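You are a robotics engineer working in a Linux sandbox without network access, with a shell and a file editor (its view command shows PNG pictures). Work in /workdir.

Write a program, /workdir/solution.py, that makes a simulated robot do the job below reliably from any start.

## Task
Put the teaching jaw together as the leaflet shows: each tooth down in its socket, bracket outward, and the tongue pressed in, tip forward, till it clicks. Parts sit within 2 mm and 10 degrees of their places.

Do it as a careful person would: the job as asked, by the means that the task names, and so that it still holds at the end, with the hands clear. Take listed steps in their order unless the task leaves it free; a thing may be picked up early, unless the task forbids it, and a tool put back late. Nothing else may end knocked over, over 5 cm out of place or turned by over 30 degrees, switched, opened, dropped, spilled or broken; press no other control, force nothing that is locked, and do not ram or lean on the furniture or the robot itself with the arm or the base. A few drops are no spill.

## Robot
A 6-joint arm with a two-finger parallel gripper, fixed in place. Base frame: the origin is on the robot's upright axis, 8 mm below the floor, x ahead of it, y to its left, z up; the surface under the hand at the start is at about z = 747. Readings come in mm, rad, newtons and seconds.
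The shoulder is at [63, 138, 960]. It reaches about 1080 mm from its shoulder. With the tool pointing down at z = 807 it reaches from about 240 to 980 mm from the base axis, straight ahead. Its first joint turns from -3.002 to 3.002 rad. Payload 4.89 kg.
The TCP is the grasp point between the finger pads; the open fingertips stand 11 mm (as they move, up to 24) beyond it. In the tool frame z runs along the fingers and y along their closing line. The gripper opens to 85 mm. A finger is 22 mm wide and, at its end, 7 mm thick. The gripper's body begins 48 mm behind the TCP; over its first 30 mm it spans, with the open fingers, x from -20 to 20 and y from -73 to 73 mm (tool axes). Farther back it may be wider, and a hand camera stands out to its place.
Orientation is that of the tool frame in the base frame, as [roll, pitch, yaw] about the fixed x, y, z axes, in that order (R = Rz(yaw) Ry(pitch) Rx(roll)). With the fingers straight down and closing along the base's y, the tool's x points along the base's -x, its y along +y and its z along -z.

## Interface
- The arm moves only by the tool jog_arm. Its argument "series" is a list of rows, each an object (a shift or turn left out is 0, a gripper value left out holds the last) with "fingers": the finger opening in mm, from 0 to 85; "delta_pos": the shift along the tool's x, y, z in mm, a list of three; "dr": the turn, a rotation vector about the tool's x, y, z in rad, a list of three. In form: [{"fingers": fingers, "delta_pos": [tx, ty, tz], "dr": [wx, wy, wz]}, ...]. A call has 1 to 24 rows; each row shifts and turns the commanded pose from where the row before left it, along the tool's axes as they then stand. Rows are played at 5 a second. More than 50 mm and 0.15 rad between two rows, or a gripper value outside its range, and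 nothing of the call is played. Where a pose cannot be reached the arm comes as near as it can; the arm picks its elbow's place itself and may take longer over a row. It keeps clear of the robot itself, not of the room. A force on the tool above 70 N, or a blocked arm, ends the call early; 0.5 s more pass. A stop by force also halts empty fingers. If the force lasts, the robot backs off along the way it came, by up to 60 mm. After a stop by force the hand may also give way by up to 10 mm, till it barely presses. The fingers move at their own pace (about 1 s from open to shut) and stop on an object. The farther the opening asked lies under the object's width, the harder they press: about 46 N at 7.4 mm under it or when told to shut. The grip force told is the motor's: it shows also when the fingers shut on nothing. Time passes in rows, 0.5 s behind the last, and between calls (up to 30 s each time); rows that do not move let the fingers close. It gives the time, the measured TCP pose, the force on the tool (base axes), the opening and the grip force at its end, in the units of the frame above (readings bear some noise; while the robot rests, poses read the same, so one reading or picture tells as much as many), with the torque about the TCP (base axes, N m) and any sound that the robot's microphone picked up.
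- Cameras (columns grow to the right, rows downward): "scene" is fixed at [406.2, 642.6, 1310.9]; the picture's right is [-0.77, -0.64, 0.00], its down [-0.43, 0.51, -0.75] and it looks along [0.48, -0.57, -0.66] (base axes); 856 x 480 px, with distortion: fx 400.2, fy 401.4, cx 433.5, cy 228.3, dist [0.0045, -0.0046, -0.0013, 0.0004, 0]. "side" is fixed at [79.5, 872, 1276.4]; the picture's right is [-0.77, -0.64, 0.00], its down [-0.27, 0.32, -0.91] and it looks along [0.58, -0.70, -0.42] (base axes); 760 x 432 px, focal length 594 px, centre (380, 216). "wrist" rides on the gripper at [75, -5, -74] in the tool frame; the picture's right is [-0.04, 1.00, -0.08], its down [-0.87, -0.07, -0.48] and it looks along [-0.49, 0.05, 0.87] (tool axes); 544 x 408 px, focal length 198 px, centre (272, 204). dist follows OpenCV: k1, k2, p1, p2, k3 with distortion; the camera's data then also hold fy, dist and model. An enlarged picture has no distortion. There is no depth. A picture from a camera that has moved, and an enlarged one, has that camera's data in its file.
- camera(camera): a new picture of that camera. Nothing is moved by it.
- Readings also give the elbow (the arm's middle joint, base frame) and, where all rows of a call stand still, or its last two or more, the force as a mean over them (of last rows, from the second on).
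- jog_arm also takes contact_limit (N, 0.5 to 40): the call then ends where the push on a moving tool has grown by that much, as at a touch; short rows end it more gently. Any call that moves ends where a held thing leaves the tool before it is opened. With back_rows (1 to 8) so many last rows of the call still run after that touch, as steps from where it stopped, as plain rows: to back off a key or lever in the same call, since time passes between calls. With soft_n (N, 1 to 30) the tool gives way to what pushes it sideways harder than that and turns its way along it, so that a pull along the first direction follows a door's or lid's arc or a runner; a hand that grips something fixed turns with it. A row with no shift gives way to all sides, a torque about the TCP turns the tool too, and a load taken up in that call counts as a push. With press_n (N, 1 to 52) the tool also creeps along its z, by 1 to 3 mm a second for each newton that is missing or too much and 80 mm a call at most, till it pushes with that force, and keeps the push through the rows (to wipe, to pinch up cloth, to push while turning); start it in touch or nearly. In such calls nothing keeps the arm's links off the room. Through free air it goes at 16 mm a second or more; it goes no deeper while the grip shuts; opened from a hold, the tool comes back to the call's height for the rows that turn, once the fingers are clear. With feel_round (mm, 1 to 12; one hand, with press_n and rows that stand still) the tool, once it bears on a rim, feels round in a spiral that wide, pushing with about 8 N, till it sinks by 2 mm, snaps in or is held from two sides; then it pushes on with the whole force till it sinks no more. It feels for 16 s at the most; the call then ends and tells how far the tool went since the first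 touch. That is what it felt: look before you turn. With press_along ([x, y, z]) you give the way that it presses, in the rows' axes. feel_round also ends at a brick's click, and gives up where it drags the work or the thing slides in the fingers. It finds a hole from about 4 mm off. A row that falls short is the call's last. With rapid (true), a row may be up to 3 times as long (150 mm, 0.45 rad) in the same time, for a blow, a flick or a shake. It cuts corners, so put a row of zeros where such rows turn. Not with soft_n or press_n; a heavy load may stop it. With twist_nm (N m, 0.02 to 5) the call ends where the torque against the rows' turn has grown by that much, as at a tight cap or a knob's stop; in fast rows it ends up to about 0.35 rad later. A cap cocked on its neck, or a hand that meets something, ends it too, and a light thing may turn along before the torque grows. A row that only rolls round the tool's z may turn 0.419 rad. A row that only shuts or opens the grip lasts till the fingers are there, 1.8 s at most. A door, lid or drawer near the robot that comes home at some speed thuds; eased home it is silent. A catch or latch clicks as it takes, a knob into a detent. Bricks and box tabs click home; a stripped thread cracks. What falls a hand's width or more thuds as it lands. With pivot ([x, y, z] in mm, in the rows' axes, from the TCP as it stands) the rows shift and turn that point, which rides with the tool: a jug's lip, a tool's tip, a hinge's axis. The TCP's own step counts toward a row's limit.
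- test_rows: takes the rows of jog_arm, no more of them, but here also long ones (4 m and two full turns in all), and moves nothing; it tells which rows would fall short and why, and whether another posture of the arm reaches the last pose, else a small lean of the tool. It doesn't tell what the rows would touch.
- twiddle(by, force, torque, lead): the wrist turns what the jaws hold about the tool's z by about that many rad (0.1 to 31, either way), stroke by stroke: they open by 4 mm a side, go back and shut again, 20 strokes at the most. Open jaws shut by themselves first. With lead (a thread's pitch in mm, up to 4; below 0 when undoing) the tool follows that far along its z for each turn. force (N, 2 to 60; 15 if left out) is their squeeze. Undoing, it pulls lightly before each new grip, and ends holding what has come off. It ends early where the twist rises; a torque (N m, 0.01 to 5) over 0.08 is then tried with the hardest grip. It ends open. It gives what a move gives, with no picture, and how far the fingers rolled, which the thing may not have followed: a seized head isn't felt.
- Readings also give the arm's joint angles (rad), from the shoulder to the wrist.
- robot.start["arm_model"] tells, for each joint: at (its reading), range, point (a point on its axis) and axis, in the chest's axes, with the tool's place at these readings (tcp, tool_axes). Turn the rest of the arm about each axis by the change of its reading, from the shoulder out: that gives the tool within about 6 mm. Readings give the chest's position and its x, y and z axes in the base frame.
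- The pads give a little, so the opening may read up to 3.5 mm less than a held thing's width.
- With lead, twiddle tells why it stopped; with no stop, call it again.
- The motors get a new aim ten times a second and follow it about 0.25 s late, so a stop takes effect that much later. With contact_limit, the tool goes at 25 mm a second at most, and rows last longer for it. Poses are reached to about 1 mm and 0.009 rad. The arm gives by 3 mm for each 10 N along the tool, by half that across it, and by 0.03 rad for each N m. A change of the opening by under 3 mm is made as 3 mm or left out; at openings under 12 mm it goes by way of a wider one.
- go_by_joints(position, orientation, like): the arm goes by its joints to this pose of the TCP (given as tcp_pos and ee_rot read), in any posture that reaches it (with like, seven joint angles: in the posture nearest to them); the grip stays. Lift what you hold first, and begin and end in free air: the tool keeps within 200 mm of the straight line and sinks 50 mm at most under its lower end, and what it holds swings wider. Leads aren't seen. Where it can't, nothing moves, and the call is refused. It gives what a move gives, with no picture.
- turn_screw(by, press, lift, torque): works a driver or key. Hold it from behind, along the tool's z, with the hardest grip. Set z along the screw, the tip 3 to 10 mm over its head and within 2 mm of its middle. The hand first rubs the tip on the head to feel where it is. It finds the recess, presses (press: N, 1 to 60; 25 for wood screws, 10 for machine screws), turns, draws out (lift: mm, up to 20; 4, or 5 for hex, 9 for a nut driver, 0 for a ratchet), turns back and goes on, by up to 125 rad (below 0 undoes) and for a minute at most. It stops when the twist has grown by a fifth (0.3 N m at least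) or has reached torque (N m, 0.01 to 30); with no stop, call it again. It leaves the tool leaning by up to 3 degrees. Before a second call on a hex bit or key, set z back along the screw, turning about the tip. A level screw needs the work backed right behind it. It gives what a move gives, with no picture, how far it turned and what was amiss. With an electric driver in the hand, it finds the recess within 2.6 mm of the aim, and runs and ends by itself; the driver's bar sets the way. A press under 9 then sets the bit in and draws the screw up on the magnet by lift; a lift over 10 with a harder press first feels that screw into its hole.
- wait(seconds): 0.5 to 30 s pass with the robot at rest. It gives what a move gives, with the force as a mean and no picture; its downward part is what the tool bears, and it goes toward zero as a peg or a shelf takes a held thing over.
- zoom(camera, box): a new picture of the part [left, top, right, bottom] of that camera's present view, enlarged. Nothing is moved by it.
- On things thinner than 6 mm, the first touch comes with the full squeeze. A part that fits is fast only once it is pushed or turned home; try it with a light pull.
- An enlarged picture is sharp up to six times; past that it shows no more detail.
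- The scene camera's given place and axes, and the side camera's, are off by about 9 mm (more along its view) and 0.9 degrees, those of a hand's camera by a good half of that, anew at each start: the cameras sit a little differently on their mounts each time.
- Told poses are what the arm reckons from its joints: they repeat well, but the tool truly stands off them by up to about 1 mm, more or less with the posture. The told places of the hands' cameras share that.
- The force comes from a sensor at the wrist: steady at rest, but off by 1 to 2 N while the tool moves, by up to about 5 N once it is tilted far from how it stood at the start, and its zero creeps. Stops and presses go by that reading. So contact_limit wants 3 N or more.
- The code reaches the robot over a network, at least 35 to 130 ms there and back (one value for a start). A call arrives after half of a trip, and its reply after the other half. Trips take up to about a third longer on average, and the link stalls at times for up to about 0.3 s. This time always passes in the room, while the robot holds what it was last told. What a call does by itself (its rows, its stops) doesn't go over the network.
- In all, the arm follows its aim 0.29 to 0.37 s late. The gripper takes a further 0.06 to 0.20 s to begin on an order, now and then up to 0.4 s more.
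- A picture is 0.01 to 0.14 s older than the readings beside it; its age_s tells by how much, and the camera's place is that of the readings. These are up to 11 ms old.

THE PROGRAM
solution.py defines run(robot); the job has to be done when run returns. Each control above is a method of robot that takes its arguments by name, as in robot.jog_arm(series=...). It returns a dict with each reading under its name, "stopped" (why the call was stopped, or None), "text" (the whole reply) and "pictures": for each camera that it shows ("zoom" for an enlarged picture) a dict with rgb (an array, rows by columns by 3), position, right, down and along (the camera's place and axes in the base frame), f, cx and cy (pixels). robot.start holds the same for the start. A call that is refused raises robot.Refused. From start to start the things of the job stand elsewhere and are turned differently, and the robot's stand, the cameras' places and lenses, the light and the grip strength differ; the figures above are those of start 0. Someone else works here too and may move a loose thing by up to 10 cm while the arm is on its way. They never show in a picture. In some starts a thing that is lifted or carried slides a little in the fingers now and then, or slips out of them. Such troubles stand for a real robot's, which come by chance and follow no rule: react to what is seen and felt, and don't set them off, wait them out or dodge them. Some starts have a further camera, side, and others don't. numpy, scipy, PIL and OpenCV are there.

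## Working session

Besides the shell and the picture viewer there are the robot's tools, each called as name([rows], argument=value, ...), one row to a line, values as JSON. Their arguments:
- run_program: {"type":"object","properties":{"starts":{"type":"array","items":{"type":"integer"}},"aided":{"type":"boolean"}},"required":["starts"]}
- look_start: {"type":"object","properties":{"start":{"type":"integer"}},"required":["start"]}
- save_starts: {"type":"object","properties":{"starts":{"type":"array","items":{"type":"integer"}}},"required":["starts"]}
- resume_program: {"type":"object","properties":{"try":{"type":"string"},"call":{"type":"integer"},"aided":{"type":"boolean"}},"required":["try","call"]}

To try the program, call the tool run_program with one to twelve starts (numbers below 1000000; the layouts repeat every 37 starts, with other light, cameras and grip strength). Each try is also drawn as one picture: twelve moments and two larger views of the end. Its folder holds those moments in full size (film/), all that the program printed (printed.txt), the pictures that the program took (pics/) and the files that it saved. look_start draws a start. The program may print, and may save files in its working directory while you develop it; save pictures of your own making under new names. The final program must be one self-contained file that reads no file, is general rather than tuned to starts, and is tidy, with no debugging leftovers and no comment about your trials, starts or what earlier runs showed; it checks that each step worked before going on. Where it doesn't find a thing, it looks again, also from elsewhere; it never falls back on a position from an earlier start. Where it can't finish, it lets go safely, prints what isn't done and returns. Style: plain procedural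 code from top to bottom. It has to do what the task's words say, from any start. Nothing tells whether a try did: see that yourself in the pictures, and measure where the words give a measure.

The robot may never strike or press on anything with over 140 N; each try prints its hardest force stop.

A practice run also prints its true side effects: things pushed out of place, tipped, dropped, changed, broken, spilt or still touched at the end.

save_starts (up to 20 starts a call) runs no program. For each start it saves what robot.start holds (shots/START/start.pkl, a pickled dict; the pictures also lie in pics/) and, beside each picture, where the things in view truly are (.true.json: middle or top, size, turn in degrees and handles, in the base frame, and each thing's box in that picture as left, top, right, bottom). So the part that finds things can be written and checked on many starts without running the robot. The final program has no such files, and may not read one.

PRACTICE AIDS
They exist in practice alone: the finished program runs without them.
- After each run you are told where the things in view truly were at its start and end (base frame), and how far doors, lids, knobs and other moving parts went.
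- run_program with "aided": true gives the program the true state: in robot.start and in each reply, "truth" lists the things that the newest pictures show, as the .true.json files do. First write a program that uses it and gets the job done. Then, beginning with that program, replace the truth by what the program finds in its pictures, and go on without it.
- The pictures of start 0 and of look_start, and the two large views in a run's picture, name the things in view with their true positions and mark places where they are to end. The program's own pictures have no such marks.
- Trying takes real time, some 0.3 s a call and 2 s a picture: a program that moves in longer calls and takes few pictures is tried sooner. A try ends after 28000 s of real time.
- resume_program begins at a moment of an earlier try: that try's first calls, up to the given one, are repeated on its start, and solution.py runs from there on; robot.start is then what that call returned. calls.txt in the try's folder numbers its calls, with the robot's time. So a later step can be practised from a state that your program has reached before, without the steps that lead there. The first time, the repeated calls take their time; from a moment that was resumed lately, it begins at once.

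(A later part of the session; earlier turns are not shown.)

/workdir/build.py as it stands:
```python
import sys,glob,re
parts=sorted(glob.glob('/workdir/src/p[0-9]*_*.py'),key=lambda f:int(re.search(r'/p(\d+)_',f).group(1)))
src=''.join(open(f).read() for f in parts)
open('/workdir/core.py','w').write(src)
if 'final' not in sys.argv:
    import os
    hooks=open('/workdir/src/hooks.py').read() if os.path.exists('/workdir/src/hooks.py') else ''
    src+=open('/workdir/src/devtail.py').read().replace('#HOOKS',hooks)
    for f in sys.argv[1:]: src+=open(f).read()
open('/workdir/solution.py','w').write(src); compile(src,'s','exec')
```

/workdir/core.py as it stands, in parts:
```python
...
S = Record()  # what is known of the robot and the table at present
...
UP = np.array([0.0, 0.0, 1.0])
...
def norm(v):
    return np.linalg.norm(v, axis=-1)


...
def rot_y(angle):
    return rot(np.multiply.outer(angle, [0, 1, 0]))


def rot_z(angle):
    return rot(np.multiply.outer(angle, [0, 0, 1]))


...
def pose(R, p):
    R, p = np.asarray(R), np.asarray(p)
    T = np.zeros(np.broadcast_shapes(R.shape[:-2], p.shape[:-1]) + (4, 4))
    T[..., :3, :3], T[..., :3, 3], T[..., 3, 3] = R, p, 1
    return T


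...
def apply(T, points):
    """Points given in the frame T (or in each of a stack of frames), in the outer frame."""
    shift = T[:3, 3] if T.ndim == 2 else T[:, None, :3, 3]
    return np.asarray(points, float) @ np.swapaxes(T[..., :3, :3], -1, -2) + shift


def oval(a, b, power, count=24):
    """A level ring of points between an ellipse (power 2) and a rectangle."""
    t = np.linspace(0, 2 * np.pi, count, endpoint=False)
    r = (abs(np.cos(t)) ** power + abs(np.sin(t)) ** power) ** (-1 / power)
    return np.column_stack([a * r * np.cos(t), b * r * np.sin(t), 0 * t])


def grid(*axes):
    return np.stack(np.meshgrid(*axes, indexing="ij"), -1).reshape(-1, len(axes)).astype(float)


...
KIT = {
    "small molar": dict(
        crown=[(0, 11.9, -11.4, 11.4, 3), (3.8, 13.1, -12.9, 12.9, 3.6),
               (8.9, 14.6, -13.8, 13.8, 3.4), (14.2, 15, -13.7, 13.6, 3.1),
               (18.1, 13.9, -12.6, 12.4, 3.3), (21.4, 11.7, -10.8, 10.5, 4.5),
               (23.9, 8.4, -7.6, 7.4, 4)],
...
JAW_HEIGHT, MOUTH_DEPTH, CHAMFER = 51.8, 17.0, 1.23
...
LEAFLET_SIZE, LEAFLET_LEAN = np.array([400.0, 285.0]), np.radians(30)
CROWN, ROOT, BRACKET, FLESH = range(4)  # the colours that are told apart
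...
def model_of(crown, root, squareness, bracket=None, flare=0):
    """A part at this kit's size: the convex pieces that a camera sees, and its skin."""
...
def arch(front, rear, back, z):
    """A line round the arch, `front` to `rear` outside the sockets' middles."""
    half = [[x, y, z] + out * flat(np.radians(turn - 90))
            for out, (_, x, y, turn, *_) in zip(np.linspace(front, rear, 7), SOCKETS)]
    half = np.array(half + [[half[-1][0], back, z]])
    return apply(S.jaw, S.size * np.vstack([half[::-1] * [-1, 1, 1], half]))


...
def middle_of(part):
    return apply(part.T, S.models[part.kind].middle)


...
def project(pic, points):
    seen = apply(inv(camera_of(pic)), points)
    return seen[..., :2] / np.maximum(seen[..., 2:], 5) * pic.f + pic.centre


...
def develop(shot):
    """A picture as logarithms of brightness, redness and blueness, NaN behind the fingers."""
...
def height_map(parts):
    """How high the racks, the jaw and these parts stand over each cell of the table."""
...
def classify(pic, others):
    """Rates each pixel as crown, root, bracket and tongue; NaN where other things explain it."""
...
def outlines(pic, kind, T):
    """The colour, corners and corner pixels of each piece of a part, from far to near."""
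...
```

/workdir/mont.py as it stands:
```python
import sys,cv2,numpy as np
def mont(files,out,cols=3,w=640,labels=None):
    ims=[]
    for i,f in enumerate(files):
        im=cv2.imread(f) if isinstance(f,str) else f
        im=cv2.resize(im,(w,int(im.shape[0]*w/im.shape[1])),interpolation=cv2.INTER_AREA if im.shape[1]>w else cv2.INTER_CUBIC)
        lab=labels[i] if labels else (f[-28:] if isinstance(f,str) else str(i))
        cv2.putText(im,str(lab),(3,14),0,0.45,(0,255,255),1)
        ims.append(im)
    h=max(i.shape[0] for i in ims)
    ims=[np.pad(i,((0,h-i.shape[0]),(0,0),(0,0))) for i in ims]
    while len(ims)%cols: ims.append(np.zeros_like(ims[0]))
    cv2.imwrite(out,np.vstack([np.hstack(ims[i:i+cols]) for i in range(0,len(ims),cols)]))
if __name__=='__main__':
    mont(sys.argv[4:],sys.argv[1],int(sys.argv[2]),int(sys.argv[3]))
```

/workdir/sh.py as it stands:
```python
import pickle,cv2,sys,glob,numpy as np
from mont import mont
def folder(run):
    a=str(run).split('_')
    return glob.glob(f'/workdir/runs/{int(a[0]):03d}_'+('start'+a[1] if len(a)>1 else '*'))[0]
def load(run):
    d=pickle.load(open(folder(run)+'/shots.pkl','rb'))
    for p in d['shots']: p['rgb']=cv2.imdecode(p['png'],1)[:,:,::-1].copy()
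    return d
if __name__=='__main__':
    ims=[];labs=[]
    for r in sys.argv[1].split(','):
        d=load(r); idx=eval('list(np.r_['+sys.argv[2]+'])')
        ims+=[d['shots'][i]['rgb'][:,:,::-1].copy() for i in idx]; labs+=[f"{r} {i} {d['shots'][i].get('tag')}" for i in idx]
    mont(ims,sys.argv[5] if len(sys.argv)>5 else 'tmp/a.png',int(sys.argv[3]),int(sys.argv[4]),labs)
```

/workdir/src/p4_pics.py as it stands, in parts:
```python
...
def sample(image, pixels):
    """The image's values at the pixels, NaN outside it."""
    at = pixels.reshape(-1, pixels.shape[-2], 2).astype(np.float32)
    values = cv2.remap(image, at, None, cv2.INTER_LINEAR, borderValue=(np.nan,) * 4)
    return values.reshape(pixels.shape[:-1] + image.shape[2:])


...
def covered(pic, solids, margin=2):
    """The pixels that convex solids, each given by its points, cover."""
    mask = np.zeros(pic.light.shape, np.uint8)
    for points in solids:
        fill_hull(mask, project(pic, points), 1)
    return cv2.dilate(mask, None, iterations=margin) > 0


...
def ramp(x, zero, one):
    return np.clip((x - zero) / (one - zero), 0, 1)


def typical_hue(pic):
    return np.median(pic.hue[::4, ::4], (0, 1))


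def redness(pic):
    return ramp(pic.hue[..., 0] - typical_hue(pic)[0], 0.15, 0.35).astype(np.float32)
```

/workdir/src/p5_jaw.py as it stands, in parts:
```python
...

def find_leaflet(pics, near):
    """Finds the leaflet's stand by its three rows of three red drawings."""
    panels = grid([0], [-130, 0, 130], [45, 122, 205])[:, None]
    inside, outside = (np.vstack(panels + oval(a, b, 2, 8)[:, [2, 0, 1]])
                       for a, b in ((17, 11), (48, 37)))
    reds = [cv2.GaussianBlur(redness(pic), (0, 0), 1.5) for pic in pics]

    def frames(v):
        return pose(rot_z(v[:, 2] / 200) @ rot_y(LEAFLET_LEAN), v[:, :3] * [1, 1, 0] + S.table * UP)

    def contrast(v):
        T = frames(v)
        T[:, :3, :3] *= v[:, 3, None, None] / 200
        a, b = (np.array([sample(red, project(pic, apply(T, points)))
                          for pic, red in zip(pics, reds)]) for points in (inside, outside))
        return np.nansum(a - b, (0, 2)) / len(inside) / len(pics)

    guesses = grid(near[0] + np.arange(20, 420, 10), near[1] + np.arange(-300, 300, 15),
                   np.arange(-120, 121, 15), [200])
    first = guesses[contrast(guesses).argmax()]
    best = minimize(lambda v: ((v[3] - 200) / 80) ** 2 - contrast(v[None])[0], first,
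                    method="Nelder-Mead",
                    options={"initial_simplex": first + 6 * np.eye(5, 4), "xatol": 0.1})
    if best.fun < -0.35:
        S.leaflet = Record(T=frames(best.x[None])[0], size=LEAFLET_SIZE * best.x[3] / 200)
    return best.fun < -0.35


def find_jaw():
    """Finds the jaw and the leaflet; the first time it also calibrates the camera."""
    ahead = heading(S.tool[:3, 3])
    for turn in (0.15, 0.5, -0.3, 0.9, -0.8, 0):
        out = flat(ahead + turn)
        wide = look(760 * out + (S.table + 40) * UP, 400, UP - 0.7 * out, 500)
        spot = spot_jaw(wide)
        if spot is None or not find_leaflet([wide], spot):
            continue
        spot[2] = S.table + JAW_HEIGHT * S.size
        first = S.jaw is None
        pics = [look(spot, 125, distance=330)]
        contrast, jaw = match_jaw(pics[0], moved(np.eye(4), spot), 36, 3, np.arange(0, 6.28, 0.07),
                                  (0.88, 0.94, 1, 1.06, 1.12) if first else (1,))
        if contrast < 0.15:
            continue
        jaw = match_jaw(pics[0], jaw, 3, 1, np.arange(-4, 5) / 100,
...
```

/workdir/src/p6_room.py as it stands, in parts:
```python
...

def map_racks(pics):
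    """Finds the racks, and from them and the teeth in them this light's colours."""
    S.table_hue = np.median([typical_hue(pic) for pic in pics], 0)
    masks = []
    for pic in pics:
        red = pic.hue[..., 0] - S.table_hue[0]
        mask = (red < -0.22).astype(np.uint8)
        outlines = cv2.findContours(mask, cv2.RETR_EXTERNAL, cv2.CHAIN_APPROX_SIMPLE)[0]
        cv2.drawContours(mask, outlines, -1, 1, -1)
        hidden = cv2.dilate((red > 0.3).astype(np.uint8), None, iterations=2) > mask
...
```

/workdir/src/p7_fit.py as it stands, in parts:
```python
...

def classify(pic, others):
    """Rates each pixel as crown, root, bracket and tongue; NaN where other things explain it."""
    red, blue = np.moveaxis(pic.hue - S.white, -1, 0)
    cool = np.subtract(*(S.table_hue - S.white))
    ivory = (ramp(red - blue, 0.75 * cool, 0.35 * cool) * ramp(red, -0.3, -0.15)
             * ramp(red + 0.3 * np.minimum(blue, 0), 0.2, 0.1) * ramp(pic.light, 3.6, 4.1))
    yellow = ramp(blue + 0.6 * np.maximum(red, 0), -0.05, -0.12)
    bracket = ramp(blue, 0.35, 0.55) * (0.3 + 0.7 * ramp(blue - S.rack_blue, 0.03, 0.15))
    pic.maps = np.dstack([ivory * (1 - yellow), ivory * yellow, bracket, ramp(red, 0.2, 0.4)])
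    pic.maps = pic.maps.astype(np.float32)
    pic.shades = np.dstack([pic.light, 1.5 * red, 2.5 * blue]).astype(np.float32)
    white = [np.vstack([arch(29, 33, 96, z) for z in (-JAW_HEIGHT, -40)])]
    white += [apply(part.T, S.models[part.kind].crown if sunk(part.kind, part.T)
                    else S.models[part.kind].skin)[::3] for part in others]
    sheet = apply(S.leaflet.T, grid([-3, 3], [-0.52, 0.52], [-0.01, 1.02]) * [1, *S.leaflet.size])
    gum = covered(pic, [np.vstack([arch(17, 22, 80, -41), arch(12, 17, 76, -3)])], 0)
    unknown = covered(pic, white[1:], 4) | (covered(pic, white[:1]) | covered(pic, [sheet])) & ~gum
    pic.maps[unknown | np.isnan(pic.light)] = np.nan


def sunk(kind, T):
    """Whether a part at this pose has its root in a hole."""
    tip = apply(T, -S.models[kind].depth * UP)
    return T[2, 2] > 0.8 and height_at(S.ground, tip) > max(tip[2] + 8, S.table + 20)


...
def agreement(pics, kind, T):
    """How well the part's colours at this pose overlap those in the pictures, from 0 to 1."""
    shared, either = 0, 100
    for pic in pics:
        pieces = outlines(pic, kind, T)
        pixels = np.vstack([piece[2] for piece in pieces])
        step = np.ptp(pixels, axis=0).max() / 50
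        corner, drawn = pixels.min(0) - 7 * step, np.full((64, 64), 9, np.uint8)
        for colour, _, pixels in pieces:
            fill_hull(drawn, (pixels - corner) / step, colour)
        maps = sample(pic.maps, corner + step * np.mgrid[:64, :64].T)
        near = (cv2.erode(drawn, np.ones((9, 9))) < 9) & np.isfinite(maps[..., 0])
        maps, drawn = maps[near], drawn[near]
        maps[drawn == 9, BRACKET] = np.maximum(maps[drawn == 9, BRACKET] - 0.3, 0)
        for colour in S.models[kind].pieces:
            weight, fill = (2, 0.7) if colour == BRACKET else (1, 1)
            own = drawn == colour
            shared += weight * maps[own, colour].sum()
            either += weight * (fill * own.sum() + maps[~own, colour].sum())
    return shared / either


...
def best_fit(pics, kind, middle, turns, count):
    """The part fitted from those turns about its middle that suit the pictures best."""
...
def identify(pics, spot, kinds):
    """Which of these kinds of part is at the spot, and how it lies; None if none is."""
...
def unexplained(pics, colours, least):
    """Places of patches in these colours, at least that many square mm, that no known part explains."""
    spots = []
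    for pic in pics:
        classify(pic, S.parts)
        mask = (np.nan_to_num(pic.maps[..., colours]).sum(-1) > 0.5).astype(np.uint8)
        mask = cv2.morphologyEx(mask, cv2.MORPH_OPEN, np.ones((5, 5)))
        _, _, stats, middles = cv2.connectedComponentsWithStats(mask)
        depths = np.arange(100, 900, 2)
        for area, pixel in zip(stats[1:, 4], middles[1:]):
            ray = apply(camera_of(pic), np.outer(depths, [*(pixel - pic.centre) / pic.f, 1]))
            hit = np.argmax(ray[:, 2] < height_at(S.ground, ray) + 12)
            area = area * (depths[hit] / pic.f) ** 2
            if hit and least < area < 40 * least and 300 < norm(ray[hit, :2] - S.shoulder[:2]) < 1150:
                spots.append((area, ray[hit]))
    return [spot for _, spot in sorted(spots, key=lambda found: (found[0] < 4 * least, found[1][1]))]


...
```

```bash
cd /workdir && for d in runs/016_*; do echo $d; cat $d/dlog.txt; done
```

```text
runs/016_start12
  ident #13 [810.3 -87.2 787.3] tongue 0.94  d[0.4 0.6 0.8] tilt 0/0 yaw 0 0.1s
  ident #16 [660.7 -66.8 751.8] premolar 0.81  d[0.4 0.2 0.6] tilt 80/80  0.5s
  ident #19 [760.3 -48.8 786. ] large molar 0.91  d[ 0.3 -0.1  0.4] tilt 3/0 yaw 0 0.3s
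  ident #22 [708.7 -14.8 787.2] canine 0.87  d[0.3 0.9 0.4] tilt 1/0 yaw -1 0.3s
  ident #25 [795.9   2.1 787. ] incisor 0.85  d[ 0.3  0.4 -0.1] tilt 0/0 yaw 0 0.3s
  ident #28 [1083.6   30.7  752. ] large molar 0.53 WRONG incisor d[299.4  33.6 -28.5] tilt 35/0 yaw 24 2.2s
  ident #31 [1047.    25.2  751.2] large molar 0.55 WRONG incisor d[245.6  30.5 -31.9] tilt 10/0 yaw -59 2.5s
  ident #34 [1120.3   36.1  750.8] large molar 0.61 WRONG incisor d[311.   35.8 -34.3] tilt 14/0 yaw 33 2.5s
  ident #37 [748.5  37.5 787.5] small molar 0.89  d[-0.9  1.   0.2] tilt 2/0 yaw 0 0.3s
  ident #40 [790.3  93.9 751.8] premolar 0.86  d[-0.3 -0.   0.6] tilt 80/80  0.4s
  ident #43 [903.5 105.9 751.5] None 0.0s
  ident #46 [588.5 109.4 751.2] incisor 0.83  d[0.2 0.4 0.2] tilt 82/83  0.5s
  ident #49 [898.2 146.4 750.7] None 2.3s
  ident #52 [576.5 326.8 751.6] large molar 0.91  d[-0.1 -0.2 -0. ] tilt 1/0 yaw 0 0.5s
  ident #55 [597.1 411.4 751.3] incisor 0.77  d[ 0.1 -0.1  0.1] tilt 82/83  0.5s
  ident #58 [762.7 423.9 787.4] small molar 0.89  d[-0.7 -0.3  0.3] tilt 1/0 yaw 0 0.3s
  ident #61 [818.6 441.1 787.5] premolar 0.87  d[-0.8 -0.2  0.2] tilt 2/0 yaw 1 0.2s
  ident #64 [743.1 482.2 786.8] premolar 0.86  d[1.1 0.3 0.5] tilt 3/0 yaw 0 0.3s
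  ident #67 [799.8 499.8 785.8] canine 0.81  d[0.3 0.7 0.3] tilt 2/0 yaw -1 0.3s
  ident #70 [806.  589.6 751.2] incisor 0.74  d[ 0.2 -0.1  0.1] tilt 82/83  0.4s
cpu 24 pics 73 calls 150
jaw err [0.9 0.1 0. ] size -0.1 table 0.3 missing []
runs/016_start16
  ident #15 [806.9 -32.2 790.8] tongue 0.94  d[ 0.1 -0.5  0. ] tilt 0/0 yaw 0 0.1s
  ident #18 [694.3 -51.  791.5] canine 0.80  d[-0.2 -1.2 -1.2] tilt 1/0 yaw 0 0.3s
  ident #21 [749.3 -41.1 790.3] large molar 0.87  d[-0.2  0.6 -0.3] tilt 1/0 yaw 0 0.3s
  ident #24 [683.1   6.6 791.6] small molar 0.87  d[-1.1 -1.  -0.5] tilt 2/0 yaw 0 0.3s
  ident #27 [915.4  12.5 757.1] large molar 0.59 WRONG incisor d[13.1 31.7 -0. ] tilt 74/81  2.5s
  ident #30 [791.3  38.3 790.9] premolar 0.88  d[-0.8  1.1 -0.3] tilt 4/0 yaw 1 0.3s
  ident #33 [584.   99.3 757. ] premolar 0.85  d[-0.  -0.3 -0.3] tilt 80/80  0.4s
  ident #36 [355.4 282.1 756.7] None 2.4s
  ident #39 [784.6 441.8 790. ] premolar 0.74  d[ 0.2  0.4 -0.6] tilt 2/0 yaw 0 0.3s
  ident #42 [733.5 442.3 790.4] premolar 0.75 WRONG small molar d[-2.9  1.7  2.6] tilt 13/0 yaw -4 0.3s
  ident #45 [672.  496.6 790.3] small molar 0.84 WRONG large molar d[-4.7 -0.5  3.8] tilt 19/0 yaw -3 0.4s
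  ident #48 [786.2 500.4 790.9] canine 0.70  d[-0.7  1.2 -0.6] tilt 3/0 yaw 0 0.3s
  ident #51 [731.9 501.6 791.3] premolar 0.72  d[ 0.4  1.1 -0.6] tilt 4/0 yaw 0 0.4s
  ident #54 [936.3 520.6 757.1] incisor 0.80  d[-0.8 -0.6 -0.9] tilt 82/83  0.5s
  ident #57 [741.6 574.7 757.4] incisor 0.79  d[-0.1  0.2 -0.4] tilt 82/83  0.5s
  ident #60 [363.5 596.9 757.3] large molar 0.57  d[-361.7  116.1  -18.3] tilt 68/0 yaw -30 2.5s
  ident #63 [910.2 -32.9 758. ] incisor 0.69  d[-0.8  0.2 -0.8] tilt 80/81  0.4s
  ident #66 [739.8  17.3 790.5] incisor 0.79  d[-0.6 -0.8 -1.4] tilt 1/0 yaw 0 0.3s
cpu 22 pics 69 calls 141
jaw err [-0.6 -0.4 -0.5] size 0.8 table -0.6 missing []
runs/016_start21
  ident #13 [800.5  27.7 793.8] tongue 0.94  d[ 0.3 -0.4  0.2] tilt 1/0 yaw 0 0.1s
  ident #16 [739.7  35.7 793.5] large molar 0.91  d[-0.  -0.9 -0.3] tilt 0/0 yaw 0 0.3s
  ident #19 [681.4  37.2 793.6] canine 0.85  d[-0.2  0.8 -0.4] tilt 2/0 yaw -1 0.3s
  ident #22 [853.   93.5 758.6] premolar 0.83  d[ 0.2 -0.6 -0. ] tilt 79/80  0.4s
  ident #25 [737.9  96.6 793.8] incisor 0.83  d[ 0.6  0.5 -0.7] tilt 0/0 yaw -1 0.3s
  ident #28 [681.8  98.3 793. ] small molar 0.90  d[-0.5  0.1 -0.6] tilt 1/0 yaw 0 0.3s
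  ident #31 [625.2 176.7 758.4] premolar 0.84  d[-0.2  0.4 -0.3] tilt 80/80  0.5s
  ident #34 [563.4 211.3 759.2] incisor 0.83  d[ 0.3 -0.1  0.6] tilt 82/83  0.5s
  ident #37 [318.  330.8 760. ] None 2.4s
  ident #40 [549.9 374.3 760. ] large molar 0.92  d[ 0.4  0.1 -0.4] tilt 0/0 yaw 0 0.4s
  ident #43 [313.6 442.8 759.7] None 2.4s
  ident #46 [529.9 467.6 759.2] incisor 0.86  d[ 0.6 -0.   0.4] tilt 82/83  0.5s
  ident #49 [705.8 496.3 793. ] small molar 0.82  d[ 0.9 -0.  -0.3] tilt 2/0 yaw 0 0.3s
  ident #52 [761.2 500.9 794.4] premolar 0.81  d[ 1.5 -0.5 -0.6] tilt 2/0 yaw 1 0.3s
  ident #55 [697.1 552.7 794.3] premolar 0.77  d[1.1 1.4 0.2] tilt 4/0 yaw 0 0.3s
  ident #58 [755.2 561.4 793.8] canine 0.76  d[ 0.2  1.  -0.8] tilt 3/0 yaw 2 0.3s
  ident #61 [1020.3  561.5  759. ] large molar 0.63 WRONG premolar d[265.1  44.4 -21.8] tilt 63/0 yaw 101 2.3s
  ident #64 [749.3 636.7 759.5] incisor 0.84  d[0.3 0.3 0.5] tilt 82/83  0.5s
cpu 21 pics 67 calls 135
jaw err [ 0.8  0.1 -0.5] size 0.6 table -0.7 missing []
```

```bash
cd /workdir && cat > rp.py <<'EOF'
import core,pickle,glob,time,sys,copy
from core import *
from mont import mont
from sh import folder
np.set_printoptions(precision=2,suppress=True,linewidth=190)
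class Run:
    def __init__(s,name):
        s.dir=folder(name); d=pickle.load(open(s.dir+'/log.pkl','rb')); s.log=d['log']; s.end=d['S']; s.truth=d['truth']; s.name=name
        s.files=sorted(glob.glob(s.dir+'/pics/*_zoom.png'),key=lambda f:int(f.split('/')[-1].split('_')[0]))[-len(s.log):]
    def state(s,n=None,ground=True):
        vars(S).update(copy.deepcopy(s.end if n is None else s.log[n]['S']))
        S.models={k:model_of(**v) for k,v in KIT.items()}
        if ground and hasattr(S,'corner') and S.jaw is not None: S.ground=height_map([])
    def pic(s,n):
        L=s.log[n]; S.tool,S.opening=L['S']['tool'],L['S']['opening']
        rgb=cv2.imread(s.files[n])[:,:,::-1]; p=develop(dict(L['shot'],rgb=rgb)); p.rgb=rgb; p.n=n; return p
def draw(pic,kind=None,T=None,im=None,gain=True):
    if im is None:
        im=pic.rgb[:,:,::-1].copy()
        if gain: im=np.clip(im*(240/max(np.percentile(im,99.5),120)),0,255).astype(np.uint8)
    if kind:
        for c,_,uv in outlines(pic,kind,T): cv2.polylines(im,[np.round(uv*16).astype(np.int32)],True,[(0,0,255),(255,0,255),(0,255,0),(0,255,255)][c],1,cv2.LINE_AA,4)
    return im
def poly(im,pic,P,c=(0,255,255)): cv2.polylines(im,[np.round(project(pic,P)*16).astype(np.int32)],True,c,1,cv2.LINE_AA,4); return im
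def mapim(pic):
    m=pic.maps; im=np.nan_to_num(m[...,:4])@np.array([[255,255,255],[0,200,255],[255,60,0],[60,0,160]]); im[np.isnan(m[...,0])]=(0,70,0); return im.clip(0,255).astype(np.uint8)
def terr(truth,kind,T):
    sk=S.models[kind].skin; c=apply(T,(sk.min(0)+sk.max(0))/2); t=min([t for t in truth if 'jaw' not in t['name']],key=lambda t:norm(t['centre']-c)); return t,c-t['centre']
EOF
cat > k2.py <<'EOF'
from rp import *
ims=[]
for r,ns in (('16_16',(42,43,44,28)),('16_12',(29,50,12,11)),('16_21',(62,56,8,10))):
    R=Run(r); R.state(); print(S.white,S.table_hue-S.white,S.rack_blue,S.leaflet.size,[ (norm(k[1]-k[0])/S.size,norm(k[2]-k[1])/S.size) for k in S.racks]); row=[]
    for n in ns:
        p=R.pic(n); classify(p,[]); im=draw(p); 
        for k in S.racks: poly(im,p,k)
        poly(im,p,apply(S.leaflet.T,np.array([[0,-.5,0],[0,.5,0],[0,.5,1],[0,-.5,1]])*[1,*S.leaflet.size]),(0,0,255))
        ims.append(im); row.append(mapim(p))
    ims+=row
mont(ims,'tmp/a.png',4,400)
EOF
python3 k2.py
```

```text
[0.02 0.  ] [-0.05  0.16] 0.5672382 [410.35 292.38] [(np.float64(249.16901835261967), np.float64(156.04342888056107)), (np.float64(156.9192118531135), np.float64(249.84719286742452))]
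[-0.06 -0.  ] [-0.1  0.1] 0.34456795 [394.19 280.86] [(np.float64(155.54973744466068), np.float64(248.64984937652838)), (np.float64(249.49484205657714), np.float64(157.07017331159983))]
[ 0.02 -0.13] [-0.07  0.14] 0.50290966 [394.37 280.99] [(np.float64(155.45351262224756), np.float64(249.10365946359028)), (np.float64(249.61482556791813), np.float64(157.94562039173695))]
```

View /workdir/tmp/a.png

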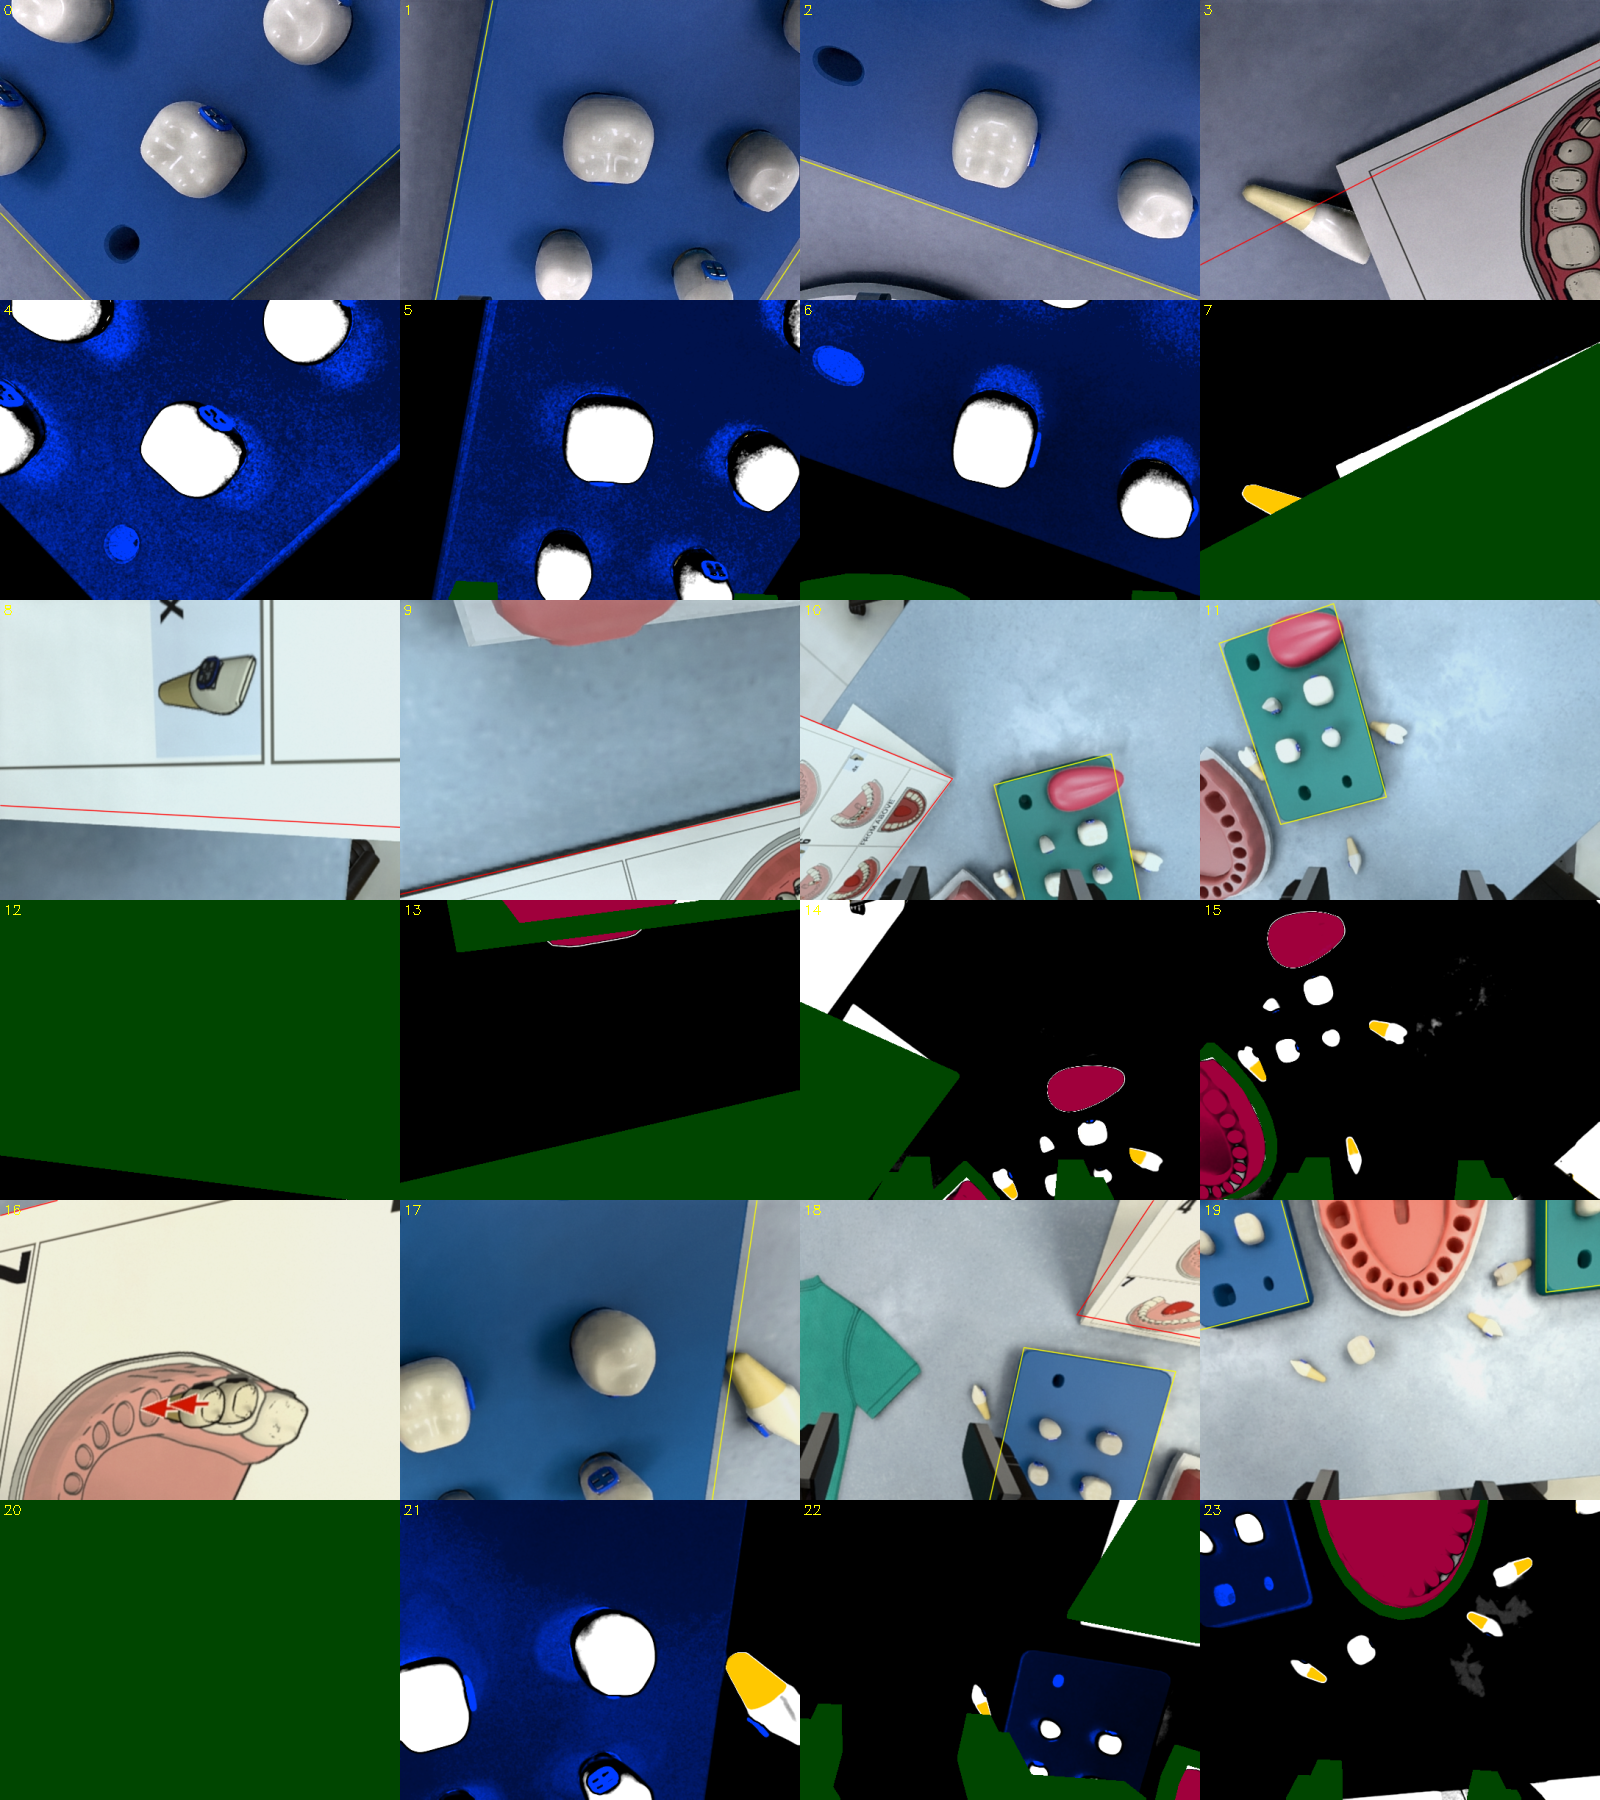

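```bash
cd /workdir && cat > ed.py <<'EOF'
import glob,re
def sub(old,new):
    hits=[f for f in glob.glob('/workdir/src/p[0-9]*_*.py') if old in open(f).read()]
    assert len(hits)==1 and open(hits[0]).read().count(old)==1,(hits,old)
    s=open(hits[0]).read().replace(old,new); open(hits[0],'w').write(s)
def func(name,new):
    """replace a whole top-level function"""
    for f in glob.glob('/workdir/src/p[0-9]*_*.py'):
        s=open(f).read(); m=re.search(r'^def %s\(.*?(?=^\S|\Z)'%name,s.replace('\ndef %s('%name,'\ndef %s('%name),re.S|re.M)
        if m:
            open(f,'w').write(s[:m.start()]+(new.strip('\n')+'\n\n\n' if new else '')+s[m.end():]); return
    raise KeyError(name)
EOF
python3 - <<'EOF'
from ed import *
func('find_leaflet','''
def fit_leaflet(pics, guesses):
    """Fits the leaflet's stand (x, y, turn, size) to its edges and its nine red drawings."""
    panels = grid([0], [-130, 0, 130], [45, 122, 205])[:, None]
    pairs = [[np.vstack(panels + oval(a, b, 2, 8)[:, [2, 0, 1]]) for a, b in ((17, 11), (48, 37))],
             [np.vstack([np.vstack([grid([0], np.arange(-180, 181, 40), [d]),
                                    grid([0], [d - 200, 200 - d], [15, 35, 240, 270])])
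                         for d in way * np.array([1.5, 3, 7])]) for way in (1, -1)]]
    colours = [(redness(pic), ramp((pic.hue - typical_hue(pic)) @ np.float32([1, -1]), 0, 0.15))
               for pic in pics]

    def frames(v):
        return pose(rot_z(v[:, 2] / 200) @ rot_y(LEAFLET_LEAN), v[:, :3] * [1, 1, 0] + S.table * UP)

    def contrast(v):
        T, total = frames(v), -((v[:, 3] - 200) / 80) ** 2
        T[:, :3, :3] *= v[:, 3, None, None] / 200
        for k, pair in enumerate(pairs):
            a, b = (np.array([sample(colour[k], project(pic, apply(T, points)))
                              for pic, colour in zip(pics, colours)]) for points in pair)
            total += np.nansum(a - b, (0, 2)) / np.maximum(np.isfinite(a - b).sum((0, 2)), 60)
        return total

    first = guesses[contrast(guesses).argmax()]
    for spread in (8, -5, 2):
        best = minimize(lambda v: -contrast(v[None])[0], first, method="Nelder-Mead",
                        options={"initial_simplex": first + spread * np.eye(5, 4, -1), "xatol": 0.2})
        first = best.x
    if best.fun < -0.6:
        S.leaflet = Record(fit=first, T=frames(first[None])[0], size=LEAFLET_SIZE * first[3] / 200)
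    return best.fun < -0.6
''')
sub('''        if spot is None or not find_leaflet([wide], spot):
''','''        stands = grid(np.arange(20, 420, 8), np.arange(-300, 300, 15), np.arange(-120, 121, 12), [200])
        if spot is None or not fit_leaflet([wide], stands + [*spot[:2], 0, 0]):
''')
sub("            find_leaflet([wide], spot)\n","            fit_leaflet([wide], stands + [*spot[:2], 0, 0])\n")
sub("    map_racks(pics)\n","    fit_leaflet(pics, S.leaflet.fit + grid(*[np.arange(-12, 13, 3)] * 3, [-4, 0, 4]))\n    map_racks(pics)\n")
func('classify','''
def classify(pic, others):
    """Rates each pixel as crown, root, bracket and tongue; NaN where other things explain it."""
    red, blue = np.moveaxis(pic.hue - S.white, -1, 0)
    cool = np.where(covered(pic, [rack - 0.04 * (rack - rack.mean(0)) for rack in S.racks], 0),
                    -0.8, np.subtract(*(S.table_hue - S.white)))
    ivory = (ramp(red - blue, 0.75 * cool, 0.35 * cool) * ramp(red, -0.3, -0.15)
             * ramp(red + 0.3 * np.minimum(blue, 0), 0.2, 0.1) * ramp(pic.light, 3.5, 3.9))
    yellow = ramp(blue + 0.6 * np.maximum(red, 0), -0.05, -0.12)
    bracket, glow = ramp(blue, 0.3, 0.5), pic.light + blue
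    rack = (red < -0.4) & (blue > S.rack_blue - 0.15) & np.isfinite(glow)
    if rack.mean() > 0.05:
        bracket *= ramp(blue - S.rack_blue, 0.05, 0.17) * ramp(glow - np.median(glow[rack]), -0.3, -0.1)
    pic.maps = np.dstack([ivory * (1 - yellow), ivory * yellow, bracket, ramp(red, 0.2, 0.4)])
    pic.maps = pic.maps.astype(np.float32)
    pic.shades = np.dstack([pic.light, 1.5 * red, 2.5 * blue]).astype(np.float32)
    parts = [apply(part.T, S.models[part.kind].crown if sunk(part.kind, part.T)
                   else S.models[part.kind].skin)[::3] for part in others]
    base = np.vstack([arch(29, 33, 96, z) for z in (-JAW_HEIGHT, -40)])
    gum = np.vstack([arch(17, 22, 80, -41), arch(12, 17, 76, -3)])
    edge = np.array([(-2, 0, -2), (-2, 0, 290), (180, 0, 105)]) * S.leaflet.size[1] / LEAFLET_SIZE[1]
    stand = apply(S.leaflet.T, np.vstack([edge + [0, y * S.leaflet.size[0], 0] for y in (-0.51, 0.51)]))
    unknown = covered(pic, parts, 4) | covered(pic, [base, stand]) & ~covered(pic, [gum], 0)
    pic.maps[unknown | np.isnan(pic.light)] = np.nan
''')
sub('''        maps, drawn = maps[near], drawn[near]
        maps[drawn == 9, BRACKET] = np.maximum(maps[drawn == 9, BRACKET] - 0.3, 0)
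''','''        either += 0.2 * np.sum(drawn[~near] < 9)
        maps, drawn = maps[near], drawn[near]
''')
sub('''        _, _, stats, middles = cv2.connectedComponentsWithStats(mask)
''','''        mask[[0, -1]], mask[:, [0, -1]] = 1, 1
        cv2.floodFill(mask, None, (0, 0), 0)
        _, _, stats, middles = cv2.connectedComponentsWithStats(mask)
''')
EOF
python3 build.py; cat > k3.py <<'EOF'
from rp import *
for r in sys.argv[1:]:
    R=Run(r); R.state(); sv=[n for n,L in enumerate(R.log) if 'survey' in L['who'] and 'close_looks' not in L['who']][:6]
    pics=[R.pic(n) for n in sv]
    if not hasattr(S.leaflet,'fit'):
        fit_leaflet([R.pic(0)],grid(np.arange(20, 420, 8), np.arange(-300, 300, 15), np.arange(-120, 121, 12), [200])+[*S.jaw[:2,3],0,0]); print(S.leaflet.fit)
    print(r,fit_leaflet(pics, S.leaflet.fit + grid(*[np.arange(-12, 13, 3)] * 3, [-4, 0, 4])),S.leaflet.fit)
    S.parts=[]; C=np.array([t['centre'] for t in R.truth[1:]]); sp=np.array(unexplained(pics,[CROWN,ROOT],60)); d=norm(sp[:,None]-C)
    print(' false spots',sp[d.min(1)>30].round().tolist(),'seen',(d<30).sum(0)); out=[]
    for n,L in enumerate(R.log):
        if 'ident' not in L: continue
        spot,kinds,ns,old=L['ident']; ps=[R.pic(k) for k in ns]
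        for p in ps: classify(p,S.parts)
        p=identify(ps,spot,kinds)
        if p is None: out.append('#%d None'%n); continue
        t,e=terr(R.truth,p.kind,p.T); S.parts.append(p)
        q=identify(ps,spot,[k for k in kinds if k!=p.kind]) if len(kinds)>1 else None
        rev=best_fit(ps,p.kind,middle_of(p),[p.T[:3,:3]@rot_z(np.pi)],1)
        out.append('#%d %s%s %.2f (%.2f r%.2f) e%.1f'%(n,'' if p.kind in t['name'] else 'WRONG',p.kind[:3],p.score,q.score if q else 0,rev.score,norm(e)))
    print('  ',' | '.join(out))
EOF
python3 k3.py 16_12 16_16 16_21
```

```text
Traceback (most recent call last):
  File "/workdir/k3.py", line 6, in <module>
    fit_leaflet([R.pic(0)],grid(np.arange(20, 420, 8), np.arange(-300, 300, 15), np.arange(-120, 121, 12), [200])+[*S.jaw[:2,3],0,0]); print(S.leaflet.fit)
    ~~~~~~~~~~~^^^^^^^^^^^^^^^^^^^^^^^^^^^^^^^^^^^^^^^^^^^^^^^^^^^^^^^^^^^^^^^^^^^^^^^^^^^^^^^^^^^^^^^^^^^^^^^^^^^^^^^^^^^^^^^^^^^^^^
  File "/workdir/core.py", line 626, in fit_leaflet
    first = guesses[contrast(guesses).argmax()]
                    ~~~~~~~~^^^^^^^^^
  File "/workdir/core.py", line 621, in contrast
    a, b = (np.array([sample(colour[k], project(pic, apply(T, points)))
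    ^^^^
  File "/workdir/core.py", line 621, in <genexpr>
    a, b = (np.array([sample(colour[k], project(pic, apply(T, points)))
                      ~~~~~~^^^^^^^^^^^^^^^^^^^^^^^^^^^^^^^^^^^^^^^^^^^
  File "/workdir/core.py", line 434, in sample
    values = cv2.remap(image, at, None, cv2.INTER_LINEAR, borderValue=(np.nan,) * 4)
cv2.error: OpenCV(4.12.0) /io/opencv/modules/imgproc/src/imgwarp.cpp:1713: error: (-215:Assertion failed) dst.cols < SHRT_MAX && dst.rows < SHRT_MAX && src.cols < SHRT_MAX && src.rows < SHRT_MAX in function 'remap'
```

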